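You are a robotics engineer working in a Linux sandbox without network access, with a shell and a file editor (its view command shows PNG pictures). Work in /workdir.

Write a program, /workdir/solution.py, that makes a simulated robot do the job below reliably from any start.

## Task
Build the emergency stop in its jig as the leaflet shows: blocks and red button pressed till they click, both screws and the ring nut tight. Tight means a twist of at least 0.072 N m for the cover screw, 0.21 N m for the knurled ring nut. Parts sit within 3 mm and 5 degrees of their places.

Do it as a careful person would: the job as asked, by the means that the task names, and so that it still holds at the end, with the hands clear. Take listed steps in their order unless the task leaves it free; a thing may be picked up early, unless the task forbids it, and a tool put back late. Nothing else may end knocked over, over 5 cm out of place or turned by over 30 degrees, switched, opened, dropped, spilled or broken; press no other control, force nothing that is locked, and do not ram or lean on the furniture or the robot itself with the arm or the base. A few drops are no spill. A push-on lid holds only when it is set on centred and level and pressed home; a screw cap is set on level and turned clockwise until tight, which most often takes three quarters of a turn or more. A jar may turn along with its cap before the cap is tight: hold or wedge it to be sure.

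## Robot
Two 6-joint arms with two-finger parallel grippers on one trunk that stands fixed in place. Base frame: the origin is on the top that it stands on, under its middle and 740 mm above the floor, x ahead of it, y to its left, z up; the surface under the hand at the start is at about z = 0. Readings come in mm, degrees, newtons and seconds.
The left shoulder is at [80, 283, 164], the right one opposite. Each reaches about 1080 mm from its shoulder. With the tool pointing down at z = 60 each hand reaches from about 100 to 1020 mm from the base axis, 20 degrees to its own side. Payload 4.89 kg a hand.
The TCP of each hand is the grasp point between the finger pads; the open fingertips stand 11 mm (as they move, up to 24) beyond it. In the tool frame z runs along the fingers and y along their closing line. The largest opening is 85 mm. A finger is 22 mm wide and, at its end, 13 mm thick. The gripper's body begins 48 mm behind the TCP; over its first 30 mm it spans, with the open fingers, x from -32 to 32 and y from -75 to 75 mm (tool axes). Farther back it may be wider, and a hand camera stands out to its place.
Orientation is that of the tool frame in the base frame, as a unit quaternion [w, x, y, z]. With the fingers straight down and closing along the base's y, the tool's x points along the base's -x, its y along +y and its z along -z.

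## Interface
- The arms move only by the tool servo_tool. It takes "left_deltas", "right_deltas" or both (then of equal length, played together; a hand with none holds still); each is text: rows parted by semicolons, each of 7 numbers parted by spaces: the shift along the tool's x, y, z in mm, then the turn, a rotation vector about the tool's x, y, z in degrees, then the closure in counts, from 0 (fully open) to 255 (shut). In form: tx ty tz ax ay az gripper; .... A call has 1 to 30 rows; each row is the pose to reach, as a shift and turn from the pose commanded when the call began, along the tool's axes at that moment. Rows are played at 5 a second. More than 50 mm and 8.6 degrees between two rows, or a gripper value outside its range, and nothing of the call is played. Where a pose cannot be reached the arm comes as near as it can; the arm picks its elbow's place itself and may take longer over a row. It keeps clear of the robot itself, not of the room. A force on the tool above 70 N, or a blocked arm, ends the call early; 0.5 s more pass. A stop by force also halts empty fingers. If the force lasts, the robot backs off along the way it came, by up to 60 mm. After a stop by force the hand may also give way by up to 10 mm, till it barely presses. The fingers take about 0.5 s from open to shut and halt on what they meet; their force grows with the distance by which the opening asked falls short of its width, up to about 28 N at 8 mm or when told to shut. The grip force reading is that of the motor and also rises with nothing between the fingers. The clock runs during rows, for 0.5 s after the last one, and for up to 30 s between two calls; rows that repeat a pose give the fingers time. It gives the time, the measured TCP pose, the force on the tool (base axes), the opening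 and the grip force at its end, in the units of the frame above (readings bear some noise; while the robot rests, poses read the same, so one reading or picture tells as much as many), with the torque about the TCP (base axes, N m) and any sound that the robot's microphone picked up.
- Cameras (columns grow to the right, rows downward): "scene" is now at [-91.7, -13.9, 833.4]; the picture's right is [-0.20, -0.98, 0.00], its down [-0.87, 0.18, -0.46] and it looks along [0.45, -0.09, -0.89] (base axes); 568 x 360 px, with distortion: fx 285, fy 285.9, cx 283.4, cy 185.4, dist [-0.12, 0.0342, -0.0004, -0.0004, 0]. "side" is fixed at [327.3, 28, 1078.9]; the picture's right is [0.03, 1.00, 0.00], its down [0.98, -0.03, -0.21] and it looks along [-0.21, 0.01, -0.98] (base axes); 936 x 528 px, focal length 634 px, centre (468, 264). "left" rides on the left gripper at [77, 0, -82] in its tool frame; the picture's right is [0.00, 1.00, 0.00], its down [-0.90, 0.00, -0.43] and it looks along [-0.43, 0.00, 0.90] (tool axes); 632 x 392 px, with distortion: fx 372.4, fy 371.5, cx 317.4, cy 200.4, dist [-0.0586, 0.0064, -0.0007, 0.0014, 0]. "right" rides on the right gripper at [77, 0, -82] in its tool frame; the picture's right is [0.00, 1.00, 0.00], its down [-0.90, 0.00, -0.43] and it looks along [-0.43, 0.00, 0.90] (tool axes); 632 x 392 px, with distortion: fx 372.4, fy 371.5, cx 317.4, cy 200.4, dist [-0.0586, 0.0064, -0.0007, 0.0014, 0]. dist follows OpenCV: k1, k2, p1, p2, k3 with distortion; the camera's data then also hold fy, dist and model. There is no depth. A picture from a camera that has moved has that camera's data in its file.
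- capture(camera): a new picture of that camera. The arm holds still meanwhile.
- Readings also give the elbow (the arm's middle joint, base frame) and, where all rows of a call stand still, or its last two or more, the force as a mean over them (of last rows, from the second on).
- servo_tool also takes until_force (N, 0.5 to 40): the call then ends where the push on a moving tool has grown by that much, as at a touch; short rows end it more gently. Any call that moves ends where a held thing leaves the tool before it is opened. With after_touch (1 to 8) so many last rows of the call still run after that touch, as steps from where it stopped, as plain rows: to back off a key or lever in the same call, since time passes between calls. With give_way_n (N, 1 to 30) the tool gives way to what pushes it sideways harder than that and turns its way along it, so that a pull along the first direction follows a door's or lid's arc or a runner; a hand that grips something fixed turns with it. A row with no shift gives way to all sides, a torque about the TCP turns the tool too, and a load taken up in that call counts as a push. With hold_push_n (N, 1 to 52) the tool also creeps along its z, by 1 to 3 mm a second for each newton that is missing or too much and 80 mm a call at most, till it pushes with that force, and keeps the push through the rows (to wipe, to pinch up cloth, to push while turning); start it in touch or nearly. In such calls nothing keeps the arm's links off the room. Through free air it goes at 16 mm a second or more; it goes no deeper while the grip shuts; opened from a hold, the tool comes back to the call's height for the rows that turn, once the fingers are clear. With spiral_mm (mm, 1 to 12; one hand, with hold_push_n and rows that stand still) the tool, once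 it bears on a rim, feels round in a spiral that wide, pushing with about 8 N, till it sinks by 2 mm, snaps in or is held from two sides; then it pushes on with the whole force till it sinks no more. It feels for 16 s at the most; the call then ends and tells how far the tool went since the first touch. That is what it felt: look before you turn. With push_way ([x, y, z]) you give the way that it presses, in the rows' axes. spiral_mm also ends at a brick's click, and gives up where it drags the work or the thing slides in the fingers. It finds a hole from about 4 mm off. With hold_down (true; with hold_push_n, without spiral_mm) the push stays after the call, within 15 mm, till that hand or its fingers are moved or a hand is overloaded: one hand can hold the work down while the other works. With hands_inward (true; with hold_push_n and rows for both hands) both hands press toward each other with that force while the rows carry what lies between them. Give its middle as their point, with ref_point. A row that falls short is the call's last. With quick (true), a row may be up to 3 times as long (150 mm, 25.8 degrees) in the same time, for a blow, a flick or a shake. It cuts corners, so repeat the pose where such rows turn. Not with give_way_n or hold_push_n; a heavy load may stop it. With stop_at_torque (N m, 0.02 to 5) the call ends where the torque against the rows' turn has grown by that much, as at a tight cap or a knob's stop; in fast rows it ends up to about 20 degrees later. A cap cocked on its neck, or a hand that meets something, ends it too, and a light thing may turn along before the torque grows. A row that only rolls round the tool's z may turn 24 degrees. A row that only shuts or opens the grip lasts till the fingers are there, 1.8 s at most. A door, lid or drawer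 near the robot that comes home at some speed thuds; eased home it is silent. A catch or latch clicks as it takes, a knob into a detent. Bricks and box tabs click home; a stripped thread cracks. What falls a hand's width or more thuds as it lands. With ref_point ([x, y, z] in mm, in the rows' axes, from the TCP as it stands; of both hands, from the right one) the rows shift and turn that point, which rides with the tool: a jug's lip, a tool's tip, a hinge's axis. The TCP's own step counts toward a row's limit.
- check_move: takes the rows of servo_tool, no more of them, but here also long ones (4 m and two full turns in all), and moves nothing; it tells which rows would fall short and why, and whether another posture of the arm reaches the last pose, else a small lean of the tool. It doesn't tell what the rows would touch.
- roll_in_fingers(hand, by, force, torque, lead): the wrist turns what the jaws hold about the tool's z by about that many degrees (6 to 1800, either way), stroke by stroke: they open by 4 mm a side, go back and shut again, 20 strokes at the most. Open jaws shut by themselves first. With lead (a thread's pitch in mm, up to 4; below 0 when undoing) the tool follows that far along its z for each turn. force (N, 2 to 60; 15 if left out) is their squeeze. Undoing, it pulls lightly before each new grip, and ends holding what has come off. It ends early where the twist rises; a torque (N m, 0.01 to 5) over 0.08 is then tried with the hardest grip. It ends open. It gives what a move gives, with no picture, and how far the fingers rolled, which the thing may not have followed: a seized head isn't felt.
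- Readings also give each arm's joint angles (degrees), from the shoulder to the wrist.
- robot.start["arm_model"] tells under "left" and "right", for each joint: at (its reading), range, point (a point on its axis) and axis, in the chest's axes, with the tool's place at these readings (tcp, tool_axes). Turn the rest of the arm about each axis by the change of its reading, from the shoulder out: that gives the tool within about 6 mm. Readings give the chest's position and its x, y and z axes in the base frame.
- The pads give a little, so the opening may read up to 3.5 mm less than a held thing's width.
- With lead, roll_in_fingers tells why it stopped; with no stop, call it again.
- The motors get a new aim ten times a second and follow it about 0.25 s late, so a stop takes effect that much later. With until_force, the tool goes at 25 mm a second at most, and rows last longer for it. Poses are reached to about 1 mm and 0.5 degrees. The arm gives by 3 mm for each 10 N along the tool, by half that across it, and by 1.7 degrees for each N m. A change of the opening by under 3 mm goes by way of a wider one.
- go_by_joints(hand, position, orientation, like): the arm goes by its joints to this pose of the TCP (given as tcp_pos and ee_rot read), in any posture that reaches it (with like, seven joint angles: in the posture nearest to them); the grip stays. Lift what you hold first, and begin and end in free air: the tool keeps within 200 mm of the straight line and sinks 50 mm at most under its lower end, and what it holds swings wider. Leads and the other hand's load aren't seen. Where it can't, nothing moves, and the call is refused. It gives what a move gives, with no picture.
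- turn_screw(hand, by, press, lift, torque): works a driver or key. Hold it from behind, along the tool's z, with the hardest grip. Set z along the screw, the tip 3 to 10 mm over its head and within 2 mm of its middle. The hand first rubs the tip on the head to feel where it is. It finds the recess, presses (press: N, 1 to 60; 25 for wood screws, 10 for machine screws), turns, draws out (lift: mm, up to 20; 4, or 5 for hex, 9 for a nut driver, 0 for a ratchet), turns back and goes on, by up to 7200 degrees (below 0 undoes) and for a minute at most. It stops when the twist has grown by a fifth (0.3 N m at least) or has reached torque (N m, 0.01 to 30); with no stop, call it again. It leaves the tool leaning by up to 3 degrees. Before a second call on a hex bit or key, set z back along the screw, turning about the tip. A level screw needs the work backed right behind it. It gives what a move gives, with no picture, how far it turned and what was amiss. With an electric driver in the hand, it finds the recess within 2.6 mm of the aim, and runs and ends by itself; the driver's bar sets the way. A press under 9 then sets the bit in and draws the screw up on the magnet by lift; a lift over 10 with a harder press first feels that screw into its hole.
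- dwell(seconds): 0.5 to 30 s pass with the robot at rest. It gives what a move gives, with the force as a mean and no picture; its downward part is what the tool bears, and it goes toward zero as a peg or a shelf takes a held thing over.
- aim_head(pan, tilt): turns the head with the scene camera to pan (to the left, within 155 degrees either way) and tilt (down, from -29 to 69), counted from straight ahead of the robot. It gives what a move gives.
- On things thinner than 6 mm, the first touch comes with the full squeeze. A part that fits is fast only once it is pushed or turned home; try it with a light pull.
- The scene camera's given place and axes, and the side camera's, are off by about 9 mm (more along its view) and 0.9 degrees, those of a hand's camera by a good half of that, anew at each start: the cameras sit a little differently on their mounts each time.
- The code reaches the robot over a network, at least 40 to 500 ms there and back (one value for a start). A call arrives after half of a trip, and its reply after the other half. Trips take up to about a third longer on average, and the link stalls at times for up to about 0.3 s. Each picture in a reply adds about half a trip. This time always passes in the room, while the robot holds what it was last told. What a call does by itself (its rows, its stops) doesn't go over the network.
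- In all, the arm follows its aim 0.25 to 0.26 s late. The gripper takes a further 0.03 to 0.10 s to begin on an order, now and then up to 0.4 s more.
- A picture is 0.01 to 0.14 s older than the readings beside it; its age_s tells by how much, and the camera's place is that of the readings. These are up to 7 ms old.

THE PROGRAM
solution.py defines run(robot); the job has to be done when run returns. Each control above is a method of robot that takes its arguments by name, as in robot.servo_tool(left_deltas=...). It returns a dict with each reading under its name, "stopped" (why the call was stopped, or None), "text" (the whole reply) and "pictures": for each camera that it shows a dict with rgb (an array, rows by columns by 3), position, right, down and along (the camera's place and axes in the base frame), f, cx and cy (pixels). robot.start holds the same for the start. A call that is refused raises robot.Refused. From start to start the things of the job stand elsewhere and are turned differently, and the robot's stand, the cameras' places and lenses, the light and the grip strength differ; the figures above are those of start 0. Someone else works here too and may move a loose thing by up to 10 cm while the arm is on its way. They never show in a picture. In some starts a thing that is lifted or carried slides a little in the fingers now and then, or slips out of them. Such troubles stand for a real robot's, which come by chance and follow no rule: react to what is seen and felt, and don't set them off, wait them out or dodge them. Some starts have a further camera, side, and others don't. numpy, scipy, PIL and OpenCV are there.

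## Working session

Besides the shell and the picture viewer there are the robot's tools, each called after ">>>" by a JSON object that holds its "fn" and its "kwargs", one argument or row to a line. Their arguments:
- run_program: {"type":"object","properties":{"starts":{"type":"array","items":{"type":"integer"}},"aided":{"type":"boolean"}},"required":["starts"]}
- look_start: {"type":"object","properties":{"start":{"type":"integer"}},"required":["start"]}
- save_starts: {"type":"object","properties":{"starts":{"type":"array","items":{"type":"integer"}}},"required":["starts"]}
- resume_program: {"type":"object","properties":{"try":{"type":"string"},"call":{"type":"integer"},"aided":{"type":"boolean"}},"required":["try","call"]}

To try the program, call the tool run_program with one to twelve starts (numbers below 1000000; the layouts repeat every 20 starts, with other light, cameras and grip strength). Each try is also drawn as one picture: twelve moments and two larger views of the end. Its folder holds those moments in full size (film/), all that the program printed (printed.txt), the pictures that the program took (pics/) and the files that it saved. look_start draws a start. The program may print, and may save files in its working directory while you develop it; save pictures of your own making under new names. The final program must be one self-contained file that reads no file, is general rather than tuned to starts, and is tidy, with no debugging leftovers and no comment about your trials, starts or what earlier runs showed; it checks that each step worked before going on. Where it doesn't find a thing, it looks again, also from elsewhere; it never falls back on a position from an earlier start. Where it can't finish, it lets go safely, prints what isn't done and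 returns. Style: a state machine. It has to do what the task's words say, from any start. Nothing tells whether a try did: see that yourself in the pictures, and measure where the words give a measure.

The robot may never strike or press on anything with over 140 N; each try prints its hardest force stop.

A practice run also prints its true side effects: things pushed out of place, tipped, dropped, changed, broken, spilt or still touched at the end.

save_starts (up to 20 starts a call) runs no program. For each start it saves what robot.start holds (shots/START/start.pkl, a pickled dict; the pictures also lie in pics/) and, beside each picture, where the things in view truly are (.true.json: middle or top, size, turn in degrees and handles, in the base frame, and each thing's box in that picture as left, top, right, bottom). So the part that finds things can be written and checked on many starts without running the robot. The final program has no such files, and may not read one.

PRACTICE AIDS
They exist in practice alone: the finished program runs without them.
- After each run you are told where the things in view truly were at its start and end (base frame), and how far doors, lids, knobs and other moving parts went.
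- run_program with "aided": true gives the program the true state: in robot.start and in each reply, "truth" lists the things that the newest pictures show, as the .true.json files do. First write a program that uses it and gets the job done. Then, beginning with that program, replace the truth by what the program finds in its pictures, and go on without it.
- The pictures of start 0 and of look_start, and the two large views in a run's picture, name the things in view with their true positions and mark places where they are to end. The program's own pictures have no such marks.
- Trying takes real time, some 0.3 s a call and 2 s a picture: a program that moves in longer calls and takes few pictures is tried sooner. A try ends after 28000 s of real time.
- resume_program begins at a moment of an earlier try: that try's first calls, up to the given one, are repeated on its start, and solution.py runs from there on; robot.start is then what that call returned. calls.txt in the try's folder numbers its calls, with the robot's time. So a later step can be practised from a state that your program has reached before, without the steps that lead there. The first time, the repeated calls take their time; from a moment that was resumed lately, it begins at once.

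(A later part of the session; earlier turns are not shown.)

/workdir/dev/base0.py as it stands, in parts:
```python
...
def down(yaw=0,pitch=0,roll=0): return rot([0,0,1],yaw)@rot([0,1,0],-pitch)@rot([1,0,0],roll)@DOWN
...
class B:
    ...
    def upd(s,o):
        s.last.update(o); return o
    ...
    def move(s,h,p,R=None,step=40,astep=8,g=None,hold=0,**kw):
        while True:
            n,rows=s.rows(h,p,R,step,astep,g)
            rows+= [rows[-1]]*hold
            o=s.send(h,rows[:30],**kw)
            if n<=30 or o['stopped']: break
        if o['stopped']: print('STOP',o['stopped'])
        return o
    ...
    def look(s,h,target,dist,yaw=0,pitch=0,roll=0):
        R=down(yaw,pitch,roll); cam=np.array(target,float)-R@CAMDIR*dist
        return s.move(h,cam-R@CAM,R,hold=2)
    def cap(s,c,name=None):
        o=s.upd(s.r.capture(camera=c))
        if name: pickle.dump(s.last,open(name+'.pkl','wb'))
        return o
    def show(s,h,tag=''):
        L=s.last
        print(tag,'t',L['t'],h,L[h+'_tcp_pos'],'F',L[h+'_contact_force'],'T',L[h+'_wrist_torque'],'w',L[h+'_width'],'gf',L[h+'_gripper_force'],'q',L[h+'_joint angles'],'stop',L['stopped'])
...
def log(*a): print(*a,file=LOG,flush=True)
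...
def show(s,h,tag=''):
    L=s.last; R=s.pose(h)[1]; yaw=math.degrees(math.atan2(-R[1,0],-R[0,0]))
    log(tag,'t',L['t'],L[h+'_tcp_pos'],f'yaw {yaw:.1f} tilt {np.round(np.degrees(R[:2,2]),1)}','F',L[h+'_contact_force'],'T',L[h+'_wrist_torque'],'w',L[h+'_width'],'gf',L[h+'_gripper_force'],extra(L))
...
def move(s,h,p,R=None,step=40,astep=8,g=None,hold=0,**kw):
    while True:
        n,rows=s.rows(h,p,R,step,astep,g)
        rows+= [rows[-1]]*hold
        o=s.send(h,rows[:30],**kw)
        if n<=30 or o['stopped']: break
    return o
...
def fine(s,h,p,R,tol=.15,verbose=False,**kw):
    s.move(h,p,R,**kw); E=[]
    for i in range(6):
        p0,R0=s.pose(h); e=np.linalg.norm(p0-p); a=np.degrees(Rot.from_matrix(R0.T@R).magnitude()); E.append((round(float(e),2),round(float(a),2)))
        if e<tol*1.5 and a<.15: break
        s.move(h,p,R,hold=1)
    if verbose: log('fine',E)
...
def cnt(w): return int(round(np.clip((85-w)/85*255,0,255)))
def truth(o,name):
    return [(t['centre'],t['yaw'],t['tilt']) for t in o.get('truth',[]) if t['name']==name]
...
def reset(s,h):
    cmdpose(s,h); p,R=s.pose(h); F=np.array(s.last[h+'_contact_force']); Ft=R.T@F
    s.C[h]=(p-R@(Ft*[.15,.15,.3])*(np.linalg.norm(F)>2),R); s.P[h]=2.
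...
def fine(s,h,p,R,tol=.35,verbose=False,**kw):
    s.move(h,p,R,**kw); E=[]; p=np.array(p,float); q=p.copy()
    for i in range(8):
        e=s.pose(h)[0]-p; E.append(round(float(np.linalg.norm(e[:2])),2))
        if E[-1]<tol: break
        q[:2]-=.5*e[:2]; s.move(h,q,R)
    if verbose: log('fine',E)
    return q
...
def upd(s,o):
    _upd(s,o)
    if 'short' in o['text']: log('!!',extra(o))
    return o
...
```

```bash
cd /workdir && cat dev/base0.py dev/x1.py dev/vis0.py mont.py tab.py
```

```text
import math, pickle
import numpy as np, cv2
from scipy.spatial.transform import Rotation as Rot

def quat_R(q): return Rot.from_quat([q[1],q[2],q[3],q[0]]).as_matrix()
def R_quat(R):
    x,y,z,w=Rot.from_matrix(R).as_quat(); return [float(w),float(x),float(y),float(z)]
def rot(axis,deg): return Rot.from_rotvec(np.array(axis,float)/np.linalg.norm(axis)*math.radians(deg)).as_matrix()
DOWN=np.diag([-1.,1,-1])
def down(yaw=0,pitch=0,roll=0): return rot([0,0,1],yaw)@rot([0,1,0],-pitch)@rot([1,0,0],roll)@DOWN
CAM=np.array([77.,0,-82]); CAMDIR=np.array([-0.43,0,0.903])
class B:
    def __init__(s,robot):
        s.r=robot; s.last=dict(robot.start); s.grip={'left':0,'right':0}; s.n=0
    def upd(s,o):
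        s.last.update(o); return o
    def pose(s,h): return np.array(s.last[h+'_tcp_pos'],float),quat_R(s.last[h+'_ee_rot'])
    def rows(s,h,p,R,step=40,astep=8,g=None):
        p0,R0=s.pose(h)
        if R is None: R=R0
        if g is not None: s.grip[h]=g
        d=R0.T@(np.array(p,float)-p0); rv=Rot.from_matrix(R0.T@R).as_rotvec(degrees=True)
        n=max(1,math.ceil(np.linalg.norm(d)/step),math.ceil(np.linalg.norm(rv)/astep))
        return n,[list(d*(i+1)/n)+list(rv*(i+1)/n)+[s.grip[h]] for i in range(n)]
    def txt(s,rows): return '; '.join(' '.join(f'{v:.2f}' for v in r[:6])+f' {int(r[6])}' for r in rows)
    def send(s,h,rows,**kw):
        return s.upd(s.r.servo_tool(**{h+'_deltas':s.txt(rows)},**kw))
    def check(s,h,p,R=None):
        n,rows=s.rows(h,p,R)
        return s.r.check_move(**{h+'_deltas':s.txt(rows[:30])})
    def move(s,h,p,R=None,step=40,astep=8,g=None,hold=0,**kw):
        while True:
            n,rows=s.rows(h,p,R,step,astep,g)
            rows+= [rows[-1]]*hold
            o=s.send(h,rows[:30],**kw)
            if n<=30 or o['stopped']: break
        if o['stopped']: print('STOP',o['stopped'])
        return o
    def rel(s,h,d,**kw): return s.move(h,s.pose(h)[0]+d,**kw)
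    def setgrip(s,h,g,n=1):
        s.grip[h]=g; return s.send(h,[[0]*6+[g]]*n)
    def look(s,h,target,dist,yaw=0,pitch=0,roll=0):
        R=down(yaw,pitch,roll); cam=np.array(target,float)-R@CAMDIR*dist
        return s.move(h,cam-R@CAM,R,hold=2)
    def cap(s,c,name=None):
        o=s.upd(s.r.capture(camera=c))
        if name: pickle.dump(s.last,open(name+'.pkl','wb'))
        return o
    def show(s,h,tag=''):
        L=s.last
        print(tag,'t',L['t'],h,L[h+'_tcp_pos'],'F',L[h+'_contact_force'],'T',L[h+'_wrist_torque'],'w',L[h+'_width'],'gf',L[h+'_gripper_force'],'q',L[h+'_joint angles'],'stop',L['stopped'])
LOG=open('log.txt','w')
def log(*a): print(*a,file=LOG,flush=True)
STD=None
def extra(o):
    skip=('left_','right_','chest','head','t:','left joints','right joints')
    return ' | '.join(l[:500] for l in o['text'].split('\n') if not l.startswith(skip))
def show(s,h,tag=''):
    L=s.last; R=s.pose(h)[1]; yaw=math.degrees(math.atan2(-R[1,0],-R[0,0]))
    log(tag,'t',L['t'],L[h+'_tcp_pos'],f'yaw {yaw:.1f} tilt {np.round(np.degrees(R[:2,2]),1)}','F',L[h+'_contact_force'],'T',L[h+'_wrist_torque'],'w',L[h+'_width'],'gf',L[h+'_gripper_force'],extra(L))
B.show=show
def move(s,h,p,R=None,step=40,astep=8,g=None,hold=0,**kw):
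    while True:
        n,rows=s.rows(h,p,R,step,astep,g)
        rows+= [rows[-1]]*hold
        o=s.send(h,rows[:30],**kw)
        if n<=30 or o['stopped']: break
    return o
B.move=move
def fine(s,h,p,R,tol=.15,verbose=False,**kw):
    s.move(h,p,R,**kw); E=[]
    for i in range(6):
        p0,R0=s.pose(h); e=np.linalg.norm(p0-p); a=np.degrees(Rot.from_matrix(R0.T@R).magnitude()); E.append((round(float(e),2),round(float(a),2)))
        if e<tol*1.5 and a<.15: break
        s.move(h,p,R,hold=1)
    if verbose: log('fine',E)
B.fine=fine
def cnt(w): return int(round(np.clip((85-w)/85*255,0,255)))
def truth(o,name):
    return [(t['centre'],t['yaw'],t['tilt']) for t in o.get('truth',[]) if t['name']==name]
def cmdpose(s,h):
    if not hasattr(s,'C'): s.C={}; s.P={}
    if h not in s.C: s.C[h]=s.pose(h); s.P[h]=1.
    return s.C[h]
def rows(s,h,p,R,step=40,astep=8,g=None):
    p0,R0=cmdpose(s,h)
    if R is None: R=R0
    if g is not None: s.grip[h]=g
    d=R0.T@(np.array(p,float)-p0); rv=Rot.from_matrix(R0.T@R).as_rotvec(degrees=True)
    n=max(1,math.ceil(np.linalg.norm(d)/step),math.ceil(np.linalg.norm(rv)/astep))
    return n,[list(d*(i+1)/n)+list(rv*(i+1)/n)+[s.grip[h]] for i in range(n)]
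def reset(s,h):
    cmdpose(s,h); p,R=s.pose(h); F=np.array(s.last[h+'_contact_force']); Ft=R.T@F
    s.C[h]=(p-R@(Ft*[.15,.15,.3])*(np.linalg.norm(F)>2),R); s.P[h]=2.
def send(s,h,rows,**kw):
    p0,R0=cmdpose(s,h)
    o=s.upd(s.r.servo_tool(**{h+'_deltas':s.txt(rows)},**kw))
    if o['stopped'] or 'hold_push_n' in kw: reset(s,h); return o
    r=np.array(rows[-1]); p=p0+R0@r[:3]; R=R0@Rot.from_rotvec(r[3:6],degrees=True).as_matrix()
    s.P[h]+=.02+(np.linalg.norm(r[:3])/200)**2
    if np.linalg.norm(o[h+'_contact_force'])<2:
        K=s.P[h]/(s.P[h]+1); s.P[h]*=1-K; pm,Rm=s.pose(h); p=p+K*(pm-p); R=Rot.from_rotvec(K*Rot.from_matrix(Rm@R.T).as_rotvec()).as_matrix()@R
    s.C[h]=(p,R); return o
def fine(s,h,p,R,tol=.35,verbose=False,**kw):
    s.move(h,p,R,**kw); E=[]; p=np.array(p,float); q=p.copy()
    for i in range(8):
        e=s.pose(h)[0]-p; E.append(round(float(np.linalg.norm(e[:2])),2))
        if E[-1]<tol: break
        q[:2]-=.5*e[:2]; s.move(h,q,R)
    if verbose: log('fine',E)
    return q
def rel(s,h,d,**kw): return s.move(h,cmdpose(s,h)[0]+d,**kw)
B.rows=rows; B.send=send; B.fine=fine; B.rel=rel
_upd=B.upd
def upd(s,o):
    _upd(s,o)
    if 'short' in o['text']: log('!!',extra(o))
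    return o
B.upd=upd
def run(robot):
    b=B(robot); h='right'; b.grip[h]=cnt(16)
    b.move(h,[130.1,99.2,92],down(30)); b.fine(h,[130.1,99.2,89.0],down(60),verbose=True); b.show(h)
    b.setgrip(h,255,3); b.show(h,'grip')
    for i in range(36):
        b.send(h,[[0,0,0,0,0,3,255]]); T=[]
        for k in range(3): o=b.upd(robot.dwell(seconds=.5)); T.append(o[h+'_wrist_torque'][2])
        R=b.pose(h)[1]; log(i,round(math.degrees(math.atan2(-R[1,0],-R[0,0])),1),b.last[h+'_tcp_pos'][2],T,o[h+'_contact_force'],o[h+'_width'],truth(o,'cover screw')[0][1],truth(o,'switch cover')[0][1],extra(o))
import math,pickle,numpy as np,cv2
from scipy.spatial.transform import Rotation as Rot
from scipy.optimize import least_squares
np.set_printoptions(precision=3,suppress=True,linewidth=150)
def rv(v): return Rot.from_rotvec(np.radians(v)).as_matrix()
class V:
    def __init__(s,f,cam=None):
        o=pickle.load(open(f,'rb')); s.o=o
        cam=cam or list(o['pictures'])[0]; c=o['pictures'][cam]; s.c=c; s.rgb=c['rgb']; s.img=c['rgb'].astype(np.float32)
        R=np.array([c['right'],c['down'],c['along']]).T; u,_,vt=np.linalg.svd(R); s.R0=u@vt; s.p0=np.array(c['position'],float)
        s.K=np.array([[c['f'],0,c['cx']],[0,c.get('fy',c['f']),c['cy']],[0,0,1.]]); s.d=np.array(c.get('dist',[0]*5),float)
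        s.set(np.zeros(6))
    def set(s,e): s.R=s.R0@rv(e[3:6]); s.p=s.p0+s.R0@e[:3]; s.fs=1+(e[6] if len(e)>6 else 0); return s
    def proj(s,P):
        Q=(np.atleast_2d(P)-s.p)@s.R; x=Q[:,0]/Q[:,2]; y=Q[:,1]/Q[:,2]; r=x*x+y*y; k1,k2,p1,p2,k3=s.d
        g=1+r*(k1+r*(k2+r*k3))
        return np.c_[(x*g+2*p1*x*y+p2*(r+2*x*x))*s.K[0,0]*s.fs+s.K[0,2],(y*g+p1*(r+2*y*y)+2*p2*x*y)*s.K[1,1]*s.fs+s.K[1,2]]
    def ray(s,uv):
        n=cv2.undistortPoints(np.array(uv,float).reshape(-1,1,2),s.K,s.d).reshape(-1,2)/s.fs
        return np.c_[n,np.ones(len(n))]@s.R.T
    def hit(s,uv,z):
        d=s.ray(uv); return s.p+d*((z-s.p[2])/d[:,2])[:,None]
    def ortho(s,c,z,w,h,res,grid=0):
        xs=(np.arange(int(w/res))+.5)*res-w/2; ys=(np.arange(int(h/res))+.5)*res-h/2
        X,Y=np.meshgrid(xs,ys); P=np.c_[c[0]+Y.ravel(),c[1]+X.ravel(),np.full(X.size,z)]
        uv=s.proj(P).astype(np.float32).reshape(*X.shape,2)
        im=cv2.remap(s.rgb[:,:,::-1],uv[...,0],uv[...,1],cv2.INTER_CUBIC)
        if grid:
            for g in range(-200,201,grid):
                a=int((g+w/2)/res); b=int((g+h/2)/res)
                cv2.line(im,(a,0),(a,8),(0,255,255),1); cv2.line(im,(0,b),(8,b),(0,255,255),1)
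                cv2.putText(im,str(g),(a-8,20),0,.35,(0,255,255),1); cv2.putText(im,str(g),(10,b+3),0,.35,(0,255,255),1)
        return im
UP=np.array([0,0,1.])
def seg(a,b,n1=UP,n2=None,step=2.,trim=1.5):
    a=np.array(a,float);b=np.array(b,float);L=np.linalg.norm(b-a);t=(b-a)/L
    return (a,b,np.array(n1,float),np.array(n1 if n2 is None else n2,float))
class Geo:
    def __init__(s): s.L=[]
    def line(s,a,b,n,n1=UP,n2=None,trim=.08):
        a=np.array(a,float);b=np.array(b,float);t=(b-a)/np.linalg.norm(b-a)
        for u in np.linspace(trim,1-trim,n): s.L.append(np.r_[a+(b-a)*u,t,n1,n1 if n2 is None else n2])
    def rect(s,cx,cy,hx,hy,z,nx,ny,foot=False,trim=.08):
        for sg in(1,-1):
            s.line((cx-hx,cy+sg*hy,z),(cx+hx,cy+sg*hy,z),nx,(0,sg,0) if foot else UP,None,trim)
            s.line((cx+sg*hx,cy-hy,z),(cx+sg*hx,cy+hy,z),ny,(sg,0,0) if foot else UP,None,trim)
    def circ(s,cx,cy,r,z,n,foot=0):
        for a in np.arange(n)*2*np.pi/n:
            d=np.array([np.cos(a),np.sin(a),0]); nn=d*foot if foot else UP
            s.L.append(np.r_[np.array([cx,cy,z])+r*d,-d[1],d[0],0,nn,nn])
    def arr(s,x=0,y=0,yaw=0):
        A=np.array(s.L).reshape(-1,4,3)@rv([0,0,yaw]).T; A[:,0,:2]+=[x,y]; return A
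def search(v,uv,n,reach):
    s=np.arange(-reach-2.5,reach+2.51,.5); t=np.c_[-n[:,1],n[:,0]]; pr=0
    for k in(-1,0,1):
        Q=(uv[:,None]+s[None,:,None]*n[:,None]+k*t[:,None]).astype(np.float32)
        pr=pr+cv2.remap(v.img,Q[...,0],Q[...,1],cv2.INTER_CUBIC)/3
    from scipy.ndimage import gaussian_filter1d
    g=np.linalg.norm(gaussian_filter1d(pr,1.2,axis=1,order=1),axis=2)*2
    pk=np.zeros_like(g); m=(g[:,1:-1]>g[:,:-2])&(g[:,1:-1]>=g[:,2:]); pk[:,1:-1]=g[:,1:-1]*m
    sc=np.sqrt(pk)*np.exp(-.5*(s/reach)**2)*(abs(s)<=reach); k=sc.argmax(1).clip(1,len(s)-2); i=np.arange(len(k))
    off=.5*(g[i,k-1]-g[i,k+1])/np.minimum(g[i,k-1]-2*g[i,k]+g[i,k+1],-1e-6)
    return s[k]+.5*off.clip(-1,1),pk[i,k]
def fit(vs,model,x0,sig,reaches=(6,4,3,2,2),cam=None):
    x=np.array(x0,float); x0=x.copy(); sig=np.array(sig,float)
    for reach in reaches:
        D=[]; A=model(x)
        for v in vs:
            if cam: cam(v,x)
            w=v.p-A[:,0]; w/=np.linalg.norm(w,axis=1)[:,None]
            vis=np.maximum((w*A[:,2]).sum(1),(w*A[:,3]).sum(1))>.12
            uv=v.proj(A[:,0]); t=v.proj(A[:,0]+.2*A[:,1])-uv; t/=np.linalg.norm(t,axis=1)[:,None]; n=np.c_[-t[:,1],t[:,0]]
            vis&=(uv>8).all(1)&(uv[:,0]<624)&(uv[:,1]<384)
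            i=np.nonzero(vis)[0]; o,g=search(v,uv[i],n[i],reach); ok=g>2.5
            D.append((i[ok],(uv[i]+o[:,None]*n[i])[ok],n[i][ok],np.sqrt(np.minimum(g[ok]/15,1))))
        def res(x):
            A=model(x); r=[]
            for v,(i,q,n,w) in zip(vs,D):
                if cam: cam(v,x)
                r.append(((v.proj(A[i,0])-q)*n).sum(1)*w)
            return np.concatenate(r+[(x-x0)/sig*.4])
        s=least_squares(res,x,loss='cauchy',f_scale=max(.3,reach/5),max_nfev=12); x=s.x
    r=s.fun[:-len(x)]; fit.D=D; fit.r=r
    return x,np.median(abs(r)),(abs(r)<.6).mean()
def draw(v,A,sc=3,box=None):
    w=v.p-A[:,0]; w/=np.linalg.norm(w,axis=1)[:,None]
    vis=np.maximum((w*A[:,2]).sum(1),(w*A[:,3]).sum(1))>.12
    uv=v.proj(A[vis,0]); im=cv2.resize(v.rgb[:,:,::-1],None,fx=sc,fy=sc,interpolation=cv2.INTER_CUBIC)
    for q in uv: cv2.circle(im,tuple(np.round(((q+.5)*sc-.5)*8).astype(int)),8,(255,0,255),-1,cv2.LINE_AA,3)
    if box:
        c=(uv.mean(0)*sc).astype(int); im=cv2.copyMakeBorder(im,box,box,box,box,0); im=im[c[1]+box//2:c[1]+box//2+box,c[0]+box//2:c[0]+box//2+box]
    return im
import sys,pickle,cv2,numpy as np
def load(f):
    if f.endswith('.pkl'):
        o=pickle.load(open(f,'rb')); return list(o['pictures'].values())[0]['rgb'][:,:,::-1].copy()
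    return cv2.imread(f)
a=sys.argv[1:]; cols=int(a[0]); sc=float(a[1]); flip=a[2]=='f'; ims=[]
for f in a[3:]:
    crop=None
    if ':' in f: f,c=f.split(':'); crop=list(map(int,c.split(',')))
    im=load(f)
    if crop: im=im[crop[1]:crop[3],crop[0]:crop[2]]
    if flip: im=im[::-1,::-1]
    im=cv2.resize(im,None,fx=sc,fy=sc,interpolation=cv2.INTER_CUBIC if sc>1 else cv2.INTER_AREA)
    cv2.putText(im,f.split('/')[-1][:-4],(4,14),0,0.45,(0,255,255),1)
    ims.append(im)
h=max(i.shape[0] for i in ims); w=max(i.shape[1] for i in ims)
ims=[cv2.copyMakeBorder(i,0,h-i.shape[0],0,w-i.shape[1],0) for i in ims]
while len(ims)%cols: ims.append(ims[0]*0)
cv2.imwrite('/workdir/v/a.png',np.vstack([np.hstack(ims[i:i+cols]) for i in range(0,len(ims),cols)]))
import json,glob,pickle
for s in range(20):
    th={}
    for f in glob.glob(f'shots/{s}/pics/*.true.json'):
        for t in json.load(open(f))['things']:
            th[(t['name'],tuple(t['centre']))]=t
    st=pickle.load(open(f'shots/{s}/start.pkl','rb'))
    print(s,list(st['pictures']),st['head pan, tilt'],'sh',st['arm_model']['left']['point'][0],'cz',st['chest position'][2], 'L',st['left_tcp_pos'],'R',st['right_tcp_pos'])
    print('   ','; '.join(f"{k[0].split()[-1] if 'block' not in k[0] else k[0][:4]} {int(k[1][0])},{int(k[1][1])},{int(k[1][2])} y{int(t['yaw'])}"+(f" t{t['tilt']}" if t['tilt'] else '') for k,t in sorted(th.items())))
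```

View /workdir/start0/pics/000_side.png

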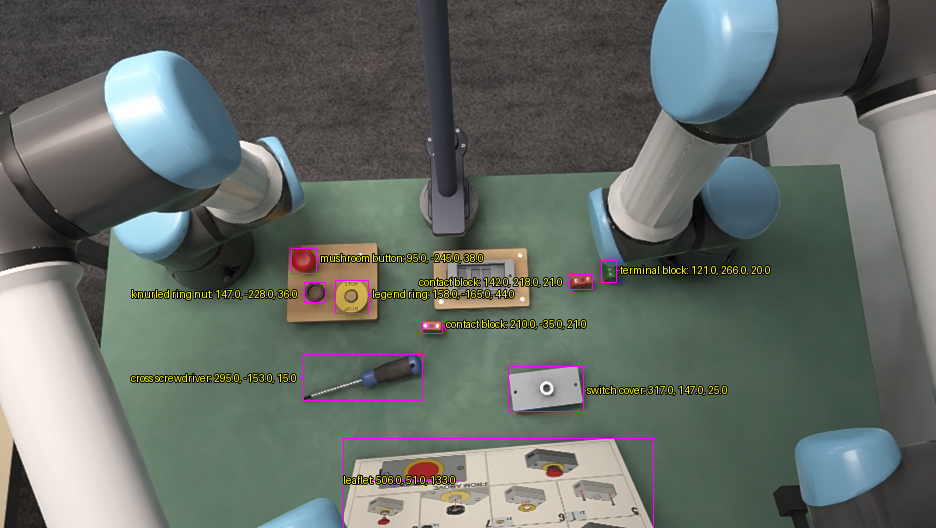

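View /workdir/start0/pics/000_scene.png

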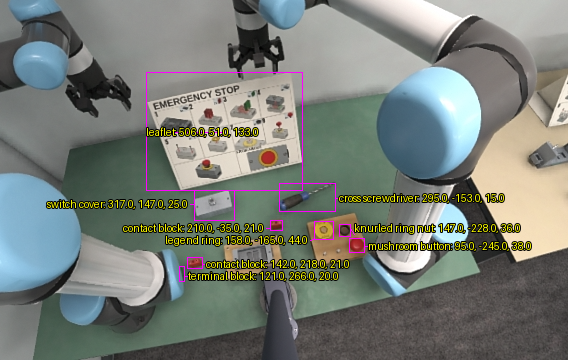

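```bash
cd /workdir && python3 tab.py | cut -c1-520; cat runs/013_start6/log.txt | cut -c1-220 | head -45; tail -15 runs/012_start6/calls.txt | cut -c1-250; cat runs/012_start6/log.txt | cut -c1-700
```

```text
0 ['scene', 'right', 'left', 'side'] [-11.5, 62.5] sh [60.0, 420.0, 0.0] cz 163.8 L [523.1, 352.4, 290.2] R [558.0, -59.7, 295.9]
    cont 142,218,21 y6; cont 210,-35,21 y177; screwdriver 295,-153,15 y-75; nut 147,-228,36 y93; leaflet 506,51,133 y-87; ring 158,-165,44 y-90; button 95,-245,38 y90; cover 317,147,25 y95; term 121,266,20 y94
1 ['scene', 'right', 'left', 'side'] [4.9, 61.7] sh [60.0, 420.0, 0.0] cz 164.0 L [596.0, 477.1, 287.3] R [474.4, -19.0, 288.1]
    cont 273,197,21 y-135; cont 302,373,21 y-1; screwdriver 265,-181,15 y-83; nut 158,-239,36 y87; leaflet 475,84,133 y-72; ring 158,-165,44 y-90; button 95,-245,38 y90; case 130,49,20 y-90; cover 160,231,25 y14; term 28,253,20 y35
2 ['scene', 'right', 'left', 'side'] [-7.7, 68.6] sh [60.0, 420.0, 0.0] cz 164.2 L [565.1, 185.2, 274.4] R [610.6, -363.4, 343.4]
    cont -49,-133,21 y75; cont 287,-156,21 y77; screw 210,150,27 y-90; screw 210,190,27 y-90; nut 141,256,36 y-96; ring 142,165,44 y90; button 205,245,38 y-90; cover 32,-181,25 y91; term 265,-93,20 y-158
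3 ['scene', 'right', 'left', 'side'] [5.1, 71.7] sh [60.0, 420.0, 0.0] cz 164.1 L [401.7, 507.7, 317.0] R [560.9, 19.0, 309.9]
    cont 16,130,21 y-22; cont 265,68,21 y130; nut 161,-239,36 y93; leaflet 519,36,133 y-95; ring 158,-165,44 y-90; button 95,-245,38 y90; cover 179,265,25 y-65; term 82,302,20 y-158
4 ['scene', 'right', 'left', 'side'] [0.2, 60.6] sh [60.0, 420.0, 0.0] cz 164.1 L [561.7, 310.3, 322.2] R [520.2, -209.9, 341.5]
    cont 64,176,21 y-165; cont 306,101,21 y50; screwdriver 290,-151,15 y-95; nut 158,-245,36 y90; leaflet 507,145,133 y-100; ring 158,-165,44 y-90; button 95,-245,38 y90; cover 269,18,25 y21; term 316,196,20 y166
5 ['scene', 'right', 'left', 'side'] [6.3, 70.2] sh [60.0, 420.0, 0.0] cz 163.9 L [504.6, 245.1, 340.8] R [521.1, -207.6, 323.8]
    cont 211,183,21 y140; cont 237,118,21 y-125; screwdriver 365,-138,15 y-85; nut 161,-240,36 y100; leaflet 509,141,133 y-88; ring 158,-165,44 y-90; button 95,-245,38 y90; cover 262,-1,25 y-163; term 136,287,20 y73
6 ['scene', 'right', 'left', 'side'] [8.9, 69.6] sh [60.0, 420.0, 0.0] cz 164.2 L [456.4, 130.7, 264.6] R [477.0, -295.6, 314.0]
    cont 226,78,21 y-53; cont 278,158,21 y64; screwdriver 253,-224,15 y-110; nut 157,-239,36 y103; leaflet 514,145,133 y-77; ring 158,-165,44 y-90; button 95,-245,38 y90; case 130,49,20 y-90; cover 268,245,25 y172; term 302,-1,20 y-77
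7 ['scene', 'right', 'left', 'side'] [-1.4, 71.7] sh [60.0, 420.0, 0.0] cz 164.1 L [423.3, 580.4, 265.4] R [383.5, 62.6, 323.8]
    cont 39,174,21 y145; cont 69,263,21 y-167; screw 90,-190,27 y90; screw 90,-150,27 y90; screwdriver 274,-215,15 y-76; nut 159,-248,36 y101; leaflet 457,-54,133 y-83; ring 158,-165,44 y-90; button 95,-245,38 y90; case 130,49,20 y-90; cover 234,230,25 y-103; term 13,284,20 y-68
8 ['scene', 'right', 'left', 'side'] [-2.2, 71.5] sh [60.0, 420.0, 0.0] cz 163.7 L [547.9, 121.1, 293.6] R [533.1, -287.8, 271.0]
    cont 192,-266,21 y-154; cont 253,-245,21 y-23; nut 152,226,36 y-90; ring 142,165,44 y90; button 205,245,38 y-90; cover 85,-219,25 y134; term 268,-116,20 y136
9 ['scene', 'right', 'left', 'side'] [-10.6, 70.9] sh [60.0, 420.0, 0.0] cz 164.1 L [625.1, 157.8, 292.4] R [576.3, -325.8, 331.3]
    cont 170,-72,21 y49; cont 210,144,21 y-85; screwdriver 290,-219,15 y-64; nut 148,-249,36 y96; leaflet 517,28,133 y-77; ring 158,-165,44 y-90; button 95,-245,38 y90; cover 253,82,25 y-176; term 132,257,20 y60
10 ['scene', 'right', 'left', 'side'] [-7.7, 63.2] sh [60.0, 420.0, 0.0] cz 163.9 L [521.1, 208.3, 263.2] R [527.0, -192.2, 289.5]
    cont 217,163,21 y-89; cont 248,226,21 y6; screwdriver 322,-133,15 y-76; nut 155,-231,36 y117; leaflet 516,-10,133 y-99; ring 158,-165,44 y-90; button 95,-245,38 y90; cover 290,55,25 y-61; term 110,195,20 y-63
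11 ['scene', 'right', 'left', 'side'] [-12.6, 61.8] sh [60.0, 420.0, 0.0] cz 164.0 L [474.7, 0.8, 277.3] R [519.3, -597.0, 273.5]
    cont 83,-195,21 y-59; cont 179,-215,21 y24; nut 196,195,36 y-89; ring 192,115,44 y90; button 255,195,38 y-90; case 220,-99,20 y90; cover 306,-444,25 y21; term 58,-111,20 y-163
12 ['scene', 'right', 'left', 'side'] [22.4, 63.0] sh [60.0, 420.0, 0.0] cz 164.1 L [478.3, 510.3, 326.4] R [471.6, 52.7, 286.7]
    cont -6,283,21 y9; cont 227,179,21 y-34; screw 90,-190,27 y90; screw 90,-150,27 y90; screwdriver 253,-75,15 y-101; nut 164,-254,36 y-58; leaflet 477,12,133 y-87; ring 158,-165,44 y-90; button 95,-245,38 y90; case 130,49,20 y-90; cover 234,420,25 y-156; term 93,201,20 y-178
13 ['scene', 'right', 'left', 'side'] [14.4, 61.5] sh [60.0, 420.0, 0.0] cz 164.1 L [465.8, 93.0, 263.3] R [478.5, -292.9, 253.9]
    cont 64,241,21 y-150; cont 218,-35,21 y118; screwdriver 279,-126,15 y-83; nut 153,-226,36 y95; leaflet 523,16,133 y-85; ring 158,-165,44 y-90; button 95,-245,38 y90; case 130,49,20 y-90; cover 291,141,25 y133; term 46,185,20 y37
14 ['scene', 'right', 'left', 'side'] [29.9, 68.2] sh [60.0, 420.0, 0.0] cz 164.0 L [454.2, 620.5, 278.2] R [465.9, 90.4, 290.7]
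    cont -4,159,21 y168; cont 280,128,21 y-174; screwdriver 246,-111,15 y-81; nut 161,-132,36 y89; leaflet 449,42,133 y-82; ring 158,-65,44 y-90; button 95,-145,38 y90; case 130,149,20 y-90; cover 271,350,25 y-1; term 24,259,20 y-56
15 ['scene', 'right', 'left', 'side'] [-26.5, 67.9] sh [60.0, 420.0, 0.0] cz 164.0 L [531.8, 178.2, 317.0] R [598.7, -347.8, 335.0]
    cont 228,193,21 y27; cont 232,-23,21 y145; nut 160,-238,36 y-9; leaflet 481,126,133 y-98; ring 158,-165,44 y-90; button 95,-245,38 y90; cover 98,230,25 y-22; term 227,47,20 y173
16 ['scene', 'right', 'left', 'side'] [-1.3, 70.7] sh [60.0, 420.0, 0.0] cz 164.0 L [590.8, 386.6, 310.2] R [560.4, -244.9, 336.0]
    cont 253,-402,21 y-58; cont 317,-174,21 y114; nut 188,280,36 y-126; ring 192,215,44 y90; button 255,295,38 y-90; cover 90,-115,25 y49; term 218,97,20 y54
17 ['scene', 'right', 'left', 'side'] [-0.2, 70.6] sh [60.0, 420.0, 0.0] cz 163.9 L [388.6, -0.7, 349.6] R [422.6, -466.6, 270.8]
    cont 105,-292,21 y167; cont 315,-386,21 y92; nut 146,248,36 y27; ring 142,165,44 y90; button 205,245,38 y-90; case 170,-49,20 y90; cover 267,-263,25 y-63; term 84,-178,20 y117
18 ['scene', 'right', 'left', 'side'] [3.7, 70.6] sh [60.0, 420.0, 0.0] cz 163.9 L [501.6, 252.0, 342.2] R [503.9, -246.5, 249.8]
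    cont 62,242,21 y28; cont 218,215,21 y-34; screwdriver 307,-180,15 y-55; nut 154,-241,36 y73; leaflet 517,54,133 y-87; ring 158,-165,44 y-90; button 95,-245,38 y90; cover 263,54,25 y52; term 31,87,20 y19
19 ['scene', 'right', 'left', 'side'] [0.7, 68.4] sh [60.0, 420.0, 0.0] cz 163.8 L [634.0, 341.9, 311.8] R [523.6, -201.5, 300.1]
    cont 234,153,21 y-123; cont 334,222,21 y28; screwdriver 237,-174,15 y-99; nut 155,-238,36 y91; leaflet 512,101,133 y-82; ring 158,-165,44 y-90; button 95,-245,38 y90; cover 161,244,25 y-97; term 270,2,20 y-40
fine [0.36, 0.41, 0.41, 0.67, 0.67, 0.67, 1.08, 0.28]
 t 394.7 [130.3, 99.4, 89.1] yaw 60.1 tilt [-0.1  0.2] F [0.0, 0.6, -0.5] T [0.04, -0.01, 0.0] w 16.0 gf 0.1 
grip t 396.1 [130.3, 99.5, 89.1] yaw 60.1 tilt [-0.1  0.2] F [0.3, -1.1, -0.3] T [0.02, -0.03, 0.02] w 8.7 gf 31.2 
0 56.8 89.1 [-0.01, 0.01, -0.01] [1.1, 0.3, 0.2] 8.7 89.0 -90.0 
1 53.9 89.1 [0.01, 0.03, 0.02] [0.1, -0.3, -0.6] 8.7 86.0 -90.0 
2 51.1 89.1 [0.05, -0.03, 0.01] [-0.4, 0.2, -0.4] 8.7 83.0 -90.0 
3 47.9 89.1 [0.05, 0.04, 0.03] [-0.3, 0.0, 0.0] 8.7 80.0 -90.0 
4 44.9 89.1 [0.05, 0.06, -0.02] [0.3, -0.5, 0.5] 8.7 79.0 -90.0 
5 41.9 89.1 [0.02, 0.03, 0.03] [0.5, -0.2, 1.0] 8.7 77.0 -90.0 
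6 39.2 89.1 [0.02, 0.01, 0.05] [0.0, -0.4, 0.1] 8.7 77.0 -90.0 
7 36.0 89.2 [0.04, 0.01, 0.06] [1.4, 0.5, 0.9] 8.7 76.0 -90.0 
8 32.9 89.3 [0.06, 0.02, 0.05] [-0.2, -1.1, 0.7] 8.7 76.0 -90.0 
9 30.0 89.2 [0.04, -0.01, 0.03] [1.1, -0.3, -0.6] 8.7 76.0 -90.0 
10 26.9 89.2 [0.04, -0.01, 0.04] [0.2, 0.3, -0.9] 8.7 76.0 -90.0 
11 23.7 89.1 [-0.02, 0.02, -0.01] [1.0, -2.5, 1.4] 8.7 76.0 -90.0 
12 21.0 89.1 [-0.02, 0.01, 0.01] [0.4, 0.4, -0.2] 8.7 76.0 -90.0 
13 18.1 89.1 [-0.01, 0.0, 0.0] [-1.1, 0.2, -0.5] 8.7 76.0 -90.0 
14 14.9 89.2 [0.02, -0.02, 0.0] [0.4, 0.2, 0.5] 8.7 76.0 -90.0 
15 12.0 89.1 [0.04, 0.03, 0.0] [1.3, -0.3, -0.3] 8.7 76.0 -90.0 
16 9.1 89.1 [0.01, 0.07, 0.06] [-0.5, -0.8, 0.3] 8.7 75.0 -90.0 
17 6.1 89.0 [0.05, -0.01, 0.02] [0.9, -0.3, 0.2] 8.7 75.0 -90.0 
18 3.1 89.0 [0.02, 0.02, 0.04] [0.1, 0.4, 1.2] 8.7 75.0 -90.0 
19 0.1 89.0 [0.01, 0.01, 0.01] [0.0, -1.2, 1.1] 8.7 74.0 -90.0 
20 -3.0 89.0 [0.0, 0.0, 0.04] [-0.4, -0.3, 0.2] 8.7 74.0 -90.0 
21 -6.0 89.0 [0.01, 0.02, 0.01] [-0.2, 0.4, -0.2] 8.7 74.0 -90.0 
22 -8.9 89.0 [-0.02, 0.0, 0.01] [-0.3, 0.2, -0.1] 8.7 73.0 -90.0 
23 -12.0 89.4 [0.03, 0.01, 0.0] [-0.2, -0.7, 0.6] 8.7 73.0 -90.0 
24 -14.9 89.0 [0.01, 0.03, 0.03] [0.4, -0.1, -0.6] 8.7 73.0 -91.0 
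25 -17.9 89.0 [0.02, 0.04, 0.0] [0.2, 0.8, -1.0] 8.7 73.0 -90.0 
26 -21.0 89.1 [0.01, 0.01, -0.01] [-0.1, 0.2, -0.2] 8.7 73.0 -90.0 
27 -24.1 88.8 [0.0, -0.01, 0.01] [-0.1, 0.6, 0.0] 8.7 73.0 -91.0 
28 -27.0 88.8 [0.02, 0.02, 0.01] [0.7, 0.3, -0.4] 8.7 73.0 -91.0 
29 -29.9 88.8 [-0.03, 0.02, 0.01] [0.3, 0.3, -0.2] 8.7 72.0 -91.0 
30 -32.9 89.4 [0.04, -0.04, -0.01] [-0.7, 0.4, 0.1] 8.7 72.0 -91.0 
31 -35.9 88.7 [0.01, -0.06, -0.05] [-0.2, 0.6, -0.3] 8.7 72.0 -91.0 
32 -39.0 88.8 [-0.01, -0.04, -0.02] [-0.3, 0.1, -0.2] 8.7 73.0 -90.0 
33 -42.1 88.8 [0.02, 0.02, 0.0] [-0.7, -0.2, 0.3] 8.7 73.0 -90.0 
34 -44.9 88.7 [0.02, -0.01, 0.04] [0.2, -0.4, 0.5] 8.7 73.0 -90.0 
35 -48.2 89.0 [0.03, 0.05, 0.08] [-0.1, -0.5, 0.0] 8.7 72.0 -90.0 
222 244.4 s servo_tool
223 244.6 s capture
224 249.7 s servo_tool
225 249.8 s capture
226 251.4 s servo_tool
227 251.6 s capture
228 252.6 s servo_tool
229 292.1 s roll_in_fingers
230 292.4 s capture
231 339.3 s roll_in_fingers
232 339.5 s capture
233 386.9 s roll_in_fingers
234 387.1 s capture
235 400.1 s roll_in_fingers
236 400.3 s capture
[([130.0, 99.0, 51.0], 90.0, 0)] [([130.0, 50.0, 55.0], -90.0, 0)]
fine [0.22]
 t 252.6 [130.4, 99.1, 92.3] yaw 179.8 tilt [0.  0.1] F [0.0, 0.7, -0.1] T [0.01, 0.01, -0.03] w 17.8 gf 0.0 
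fingers rolled: 720.0 | strokes: 5
['stopped', 'text', 't', 'chest position', 'chest axes', 'head pan, tilt', 'fingers rolled', 'strokes', 'truth', 'pictures']
 t 292.1 [130.3, 99.5, 90.3] yaw 0.2 tilt [-0.2 -0.3] F [0.0, 0.3, 0.8] T [0.03, -0.06, -0.04] w 14.7 gf 0.0 fingers rolled: 720.0 | strokes: 5
[([130.0, 99.0, 49.0], 91.0, 0)] [([130.0, 51.0, 55.0], -90.0, 0)]
 t 339.3 [130.2, 99.3, 88.2] yaw 0.2 tilt [-0.6 -0.5] F [0.1, 0.4, 0.5] T [0.01, 0.01, -0.02] w 14.7 gf 0.1 fingers rolled: 720.0 | strokes: 5
[([130.0, 99.0, 48.0], 91.0, 0)] [([130.0, 51.0, 55.0], -90.0, 0)]
 t 386.9 [129.7, 99.2, 88.1] yaw -0.1 tilt [-0.9 -0.6] F [0.8, 0.0, -0.5] T [0.02, 0.0, -0.02] w 14.7 gf 0.0 fingers rolled: 720.0 | strokes: 5
[([130.0, 99.0, 46.0], 93.0, 0)] [([129.0, 50.0, 55.0], -90.0, 0)]
 t 400.1 [129.8, 99.9, 88.7] yaw -44.4 tilt [-0.8 -0.5] F [-0.1, -0.7, 0.6] T [0.02, 0.0, -0.02] w 15.4 gf 0.1 fingers rolled: 29.0 | strokes: 2 | stopped: the twist at the wrist rose to the torque asked for
[([130.0, 99.0, 46.0], 78.0, 0)] [([130.0, 49.0, 55.0], -91.0, 0)]
```

```bash
cd /workdir && cat > dev/x1.py <<'EOF'
def run(robot):
    b=B(robot); h='right'; b.grip[h]=cnt(16)
    b.move(h,[130.1,99.2,92],down(90)); b.fine(h,[130.1,99.2,89.0],down(150),verbose=True); b.show(h)
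    for tq,f in((.06,15),(.09,30),(.12,60),(.15,60),(.2,60)):
        o=b.upd(robot.roll_in_fingers(hand=h,by=90,force=f,torque=tq)); reset(b,h); b.show(h,f'roll {tq}')
        o=b.cap(h); log(truth(o,'cover screw'),truth(o,'switch cover'))
        b.grip[h]=cnt(16); b.fine(h,[130.1,99.2,89.0],down(150))
    log([t for t in o['truth'] if 'screw' in t['name']])
EOF
cat dev/base0.py dev/x1.py > solution.py
```

```text
(no output)
```

>>> {"fn": "resume_program", "kwargs": {
  "try": "012_start6",
  "call": 234,
  "aided": true
}}

```text
start 6: the program ran to its end; ended at 484 s after 35 calls; force stops 0; side effects: none; picture: runs/014_start6/film.png
truly, at the start (base frame, mm): switch cover middle [268.0, 245.0, 25.0], turned 172.0 degrees; legend ring middle [158.0, -165.0, 44.0], turned -90.0 degrees; contact block middle [226.0, 78.0, 21.0], turned -53.0 degrees; contact block middle [278.0, 158.0, 21.0], turned 64.0 degrees; terminal block middle [302.0, -1.0, 20.0], turned -77.0 degrees; knurled ring nut middle [157.0, -239.0, 36.0], turned 103.0 degrees; mushroom button middle [95.0, -245.0, 38.0], turned 90.0 degrees; leaflet middle [514.0, 145.0, 133.0], turned -77.0 degrees; cross screwdriver middle [253.0, -224.0, 15.0], turned -110.0 degrees; switch case middle [130.0, 49.0, 20.0], turned -90.0 degrees
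truly, at the end (base frame, mm): switch cover middle [130.0, 49.0, 55.0], turned -90.0 degrees; legend ring middle [158.0, -165.0, 44.0], turned -90.0 degrees; cover screw middle [130.0, 99.0, 46.0], turned 78.0 degrees; knurled ring nut middle [157.0, -239.0, 36.0], turned 103.0 degrees; mushroom button middle [95.0, -245.0, 38.0], turned 90.0 degrees; switch case middle [130.0, 48.0, 20.0], turned -90.0 degrees; cross screwdriver middle [253.0, -224.0, 15.0], turned -110.0 degrees; leaflet middle [514.0, 145.0, 133.0], turned -77.0 degrees
```

```bash
cd /workdir && cat runs/014_start6/log.txt | cut -c1-900; ls runs/014_start6
```

```text
fine [0.78, 0.78, 0.3]
 t 392.5 [130.1, 98.9, 88.9] yaw 150.2 tilt [0.3 0.2] F [-0.6, 0.7, -1.5] T [-0.04, -0.02, 0.0] w 16.2 gf 0.1 
roll 0.06 t 403.2 [130.3, 99.1, 88.7] yaw 140.1 tilt [-0.1 -0.2] F [0.6, 0.5, -0.2] T [-0.01, -0.01, 0.01] w 14.9 gf 0.1 fingers rolled: 2.0 | strokes: 2 | stopped: the twist at the wrist rose to the torque asked for
[([130.0, 99.0, 46.0], 80.0, 0)] [([130.0, 49.0, 55.0], -90.0, 0)]
roll 0.09 t 416.6 [130.4, 99.2, 88.5] yaw 132.9 tilt [ 0.1 -0.2] F [0.3, 1.3, -0.4] T [-0.01, 0.02, -0.01] w 14.8 gf 0.2 fingers rolled: 11.0 | strokes: 2 | stopped: the twist at the wrist rose to the torque asked for
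[([130.0, 99.0, 46.0], 77.0, 0)] [([130.0, 50.0, 55.0], -91.0, 0)]
roll 0.12 t 427.0 [130.7, 99.5, 88.8] yaw 60.3 tilt [ 0.1 -0.1] F [0.5, 0.5, 0.6] T [0.02, 0.0, -0.02] w 14.5 gf 0.0 fingers rolled: 90.0 | strokes: 2
[([130.0, 99.0, 46.0], 75.0, 0)] [([130.0, 50.0, 55.0], -91.0, 0)]
roll 0.15 t 457.7 [130.7, 99.5, 89.6] yaw 55.0 tilt [-0.1 -0.1] F [-1.0, -0.6, 0.3] T [0.01, 0.01, -0.01] w 12.4 gf 0.1 fingers rolled: 90.0 | strokes: 3
[([130.0, 99.0, 46.0], 75.0, 0)] [([130.0, 50.0, 55.0], -90.0, 0)]
roll 0.2 t 482.4 [129.5, 98.2, 92.0] yaw 134.1 tilt [-0.1  0. ] F [0.0, 0.3, -0.2] T [0.0, 0.0, 0.04] w 0.0 gf 25.3 fingers rolled: 11.0 | strokes: 1 | stopped: the grip shut on nothing
[] [([130.0, 49.0, 55.0], -90.0, 0)]
[{'name': 'cross screwdriver', 'centre': [253.0, -224.0, 15.0], 'size': [204.0, 34.0, 31.0], 'yaw': -110.0, 'tilt': 0, 'foot_top_z': [0.0, 31.0], 'handles': [[272.0, -171.0, 15.0]]}]
calls.txt
film
film.png
log.txt
pics
printed.txt
solution.py
```

```bash
cd /workdir && cat > dev/x1.py <<'EOF'
def run(robot):
    b=B(robot); h='right'; b.grip[h]=0
    b.move(h,[130.1,99.2,200],down(90)); b.move(h,[250,-150,250],down(90))
    b.look(h,[253,-224,15],260,yaw=160,pitch=-25); b.cap(h,'d0'); b.show(h)
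    b.look(h,[253,-224,15],260,yaw=160,pitch=0); b.cap(h,'d1'); b.show(h)
    b.look(h,[272,-171,15],170,yaw=160,pitch=0); b.cap(h,'d2'); b.show(h)
    b.look(h,[272,-171,15],170,yaw=70,pitch=0); b.cap(h,'d3'); b.show(h)
    b.look(h,[225,-300,5],170,yaw=160,pitch=0); b.cap(h,'d4'); b.show(h)
    b.look(h,[253,-224,15],260,yaw=160,pitch=25); b.cap(h,'d5'); b.show(h)
    b.move(h,[250,-150,250],down(70))
EOF
cat dev/base0.py dev/x1.py > solution.py
```

```text
(no output)
```

>>> {"fn": "resume_program", "kwargs": {
  "try": "012_start6",
  "call": 234,
  "aided": true
}}

```text
start 6: the program ran to its end; ended at 411 s after 15 calls; force stops 0; side effects: none; picture: runs/015_start6/film.png
truly, at the start (base frame, mm): switch cover middle [268.0, 245.0, 25.0], turned 172.0 degrees; legend ring middle [158.0, -165.0, 44.0], turned -90.0 degrees; contact block middle [226.0, 78.0, 21.0], turned -53.0 degrees; contact block middle [278.0, 158.0, 21.0], turned 64.0 degrees; terminal block middle [302.0, -1.0, 20.0], turned -77.0 degrees; knurled ring nut middle [157.0, -239.0, 36.0], turned 103.0 degrees; mushroom button middle [95.0, -245.0, 38.0], turned 90.0 degrees; leaflet middle [514.0, 145.0, 133.0], turned -77.0 degrees; cross screwdriver middle [253.0, -224.0, 15.0], turned -110.0 degrees; switch case middle [130.0, 49.0, 20.0], turned -90.0 degrees
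truly, at the end (base frame, mm): switch cover middle [130.0, 50.0, 55.0], turned -90.0 degrees; legend ring middle [158.0, -165.0, 44.0], turned -90.0 degrees; cover screw middle [90.0, -190.0, 27.0], turned 90.0 degrees; knurled ring nut middle [157.0, -239.0, 36.0], turned 103.0 degrees; mushroom button middle [95.0, -245.0, 38.0], turned 90.0 degrees; cross screwdriver middle [253.0, -224.0, 15.0], turned -110.0 degrees; switch case middle [130.0, 49.0, 20.0], turned -90.0 degrees; leaflet middle [514.0, 145.0, 133.0], turned -77.0 degrees
```

```bash
cd /workdir && cat runs/015_start6/log.txt | cut -c1-400; python3 mont.py 3 1 n runs/015_start6/d?.pkl
```

```text
 t 393.8 [222.0, -215.3, 168.7] yaw 160.4 tilt [22.8 -8.4] F [0.1, 0.4, 0.6] T [-0.03, -0.02, 0.01] w 85.0 gf 0.0 taken
 t 396.0 [284.3, -237.4, 169.2] yaw 160.1 tilt [ 0.2 -0. ] F [0.3, 0.6, 0.6] T [-0.03, -0.01, -0.01] w 85.0 gf 0.1 taken
 t 398.0 [267.3, -171.0, 87.5] yaw 160.1 tilt [-0.2 -0.2] F [-0.6, -0.6, -0.4] T [0.03, 0.03, 0.0] w 85.0 gf 0.1 taken
 t 401.8 [273.7, -167.5, 86.9] yaw 69.9 tilt [-0.1 -0.3] F [1.0, -0.1, 0.1] T [0.01, 0.0, 0.01] w 85.0 gf 0.0 taken
 t 405.6 [221.0, -297.9, 77.0] yaw 160.0 tilt [0.1 0.1] F [0.4, 0.4, 0.0] T [0.02, 0.02, -0.01] w 85.0 gf 0.1 taken
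 t 407.8 [344.8, -257.8, 138.4] yaw 160.0 tilt [-22.8   8. ] F [0.5, -1.3, -0.1] T [0.03, 0.02, 0.03] w 85.0 gf 0.0 taken
```

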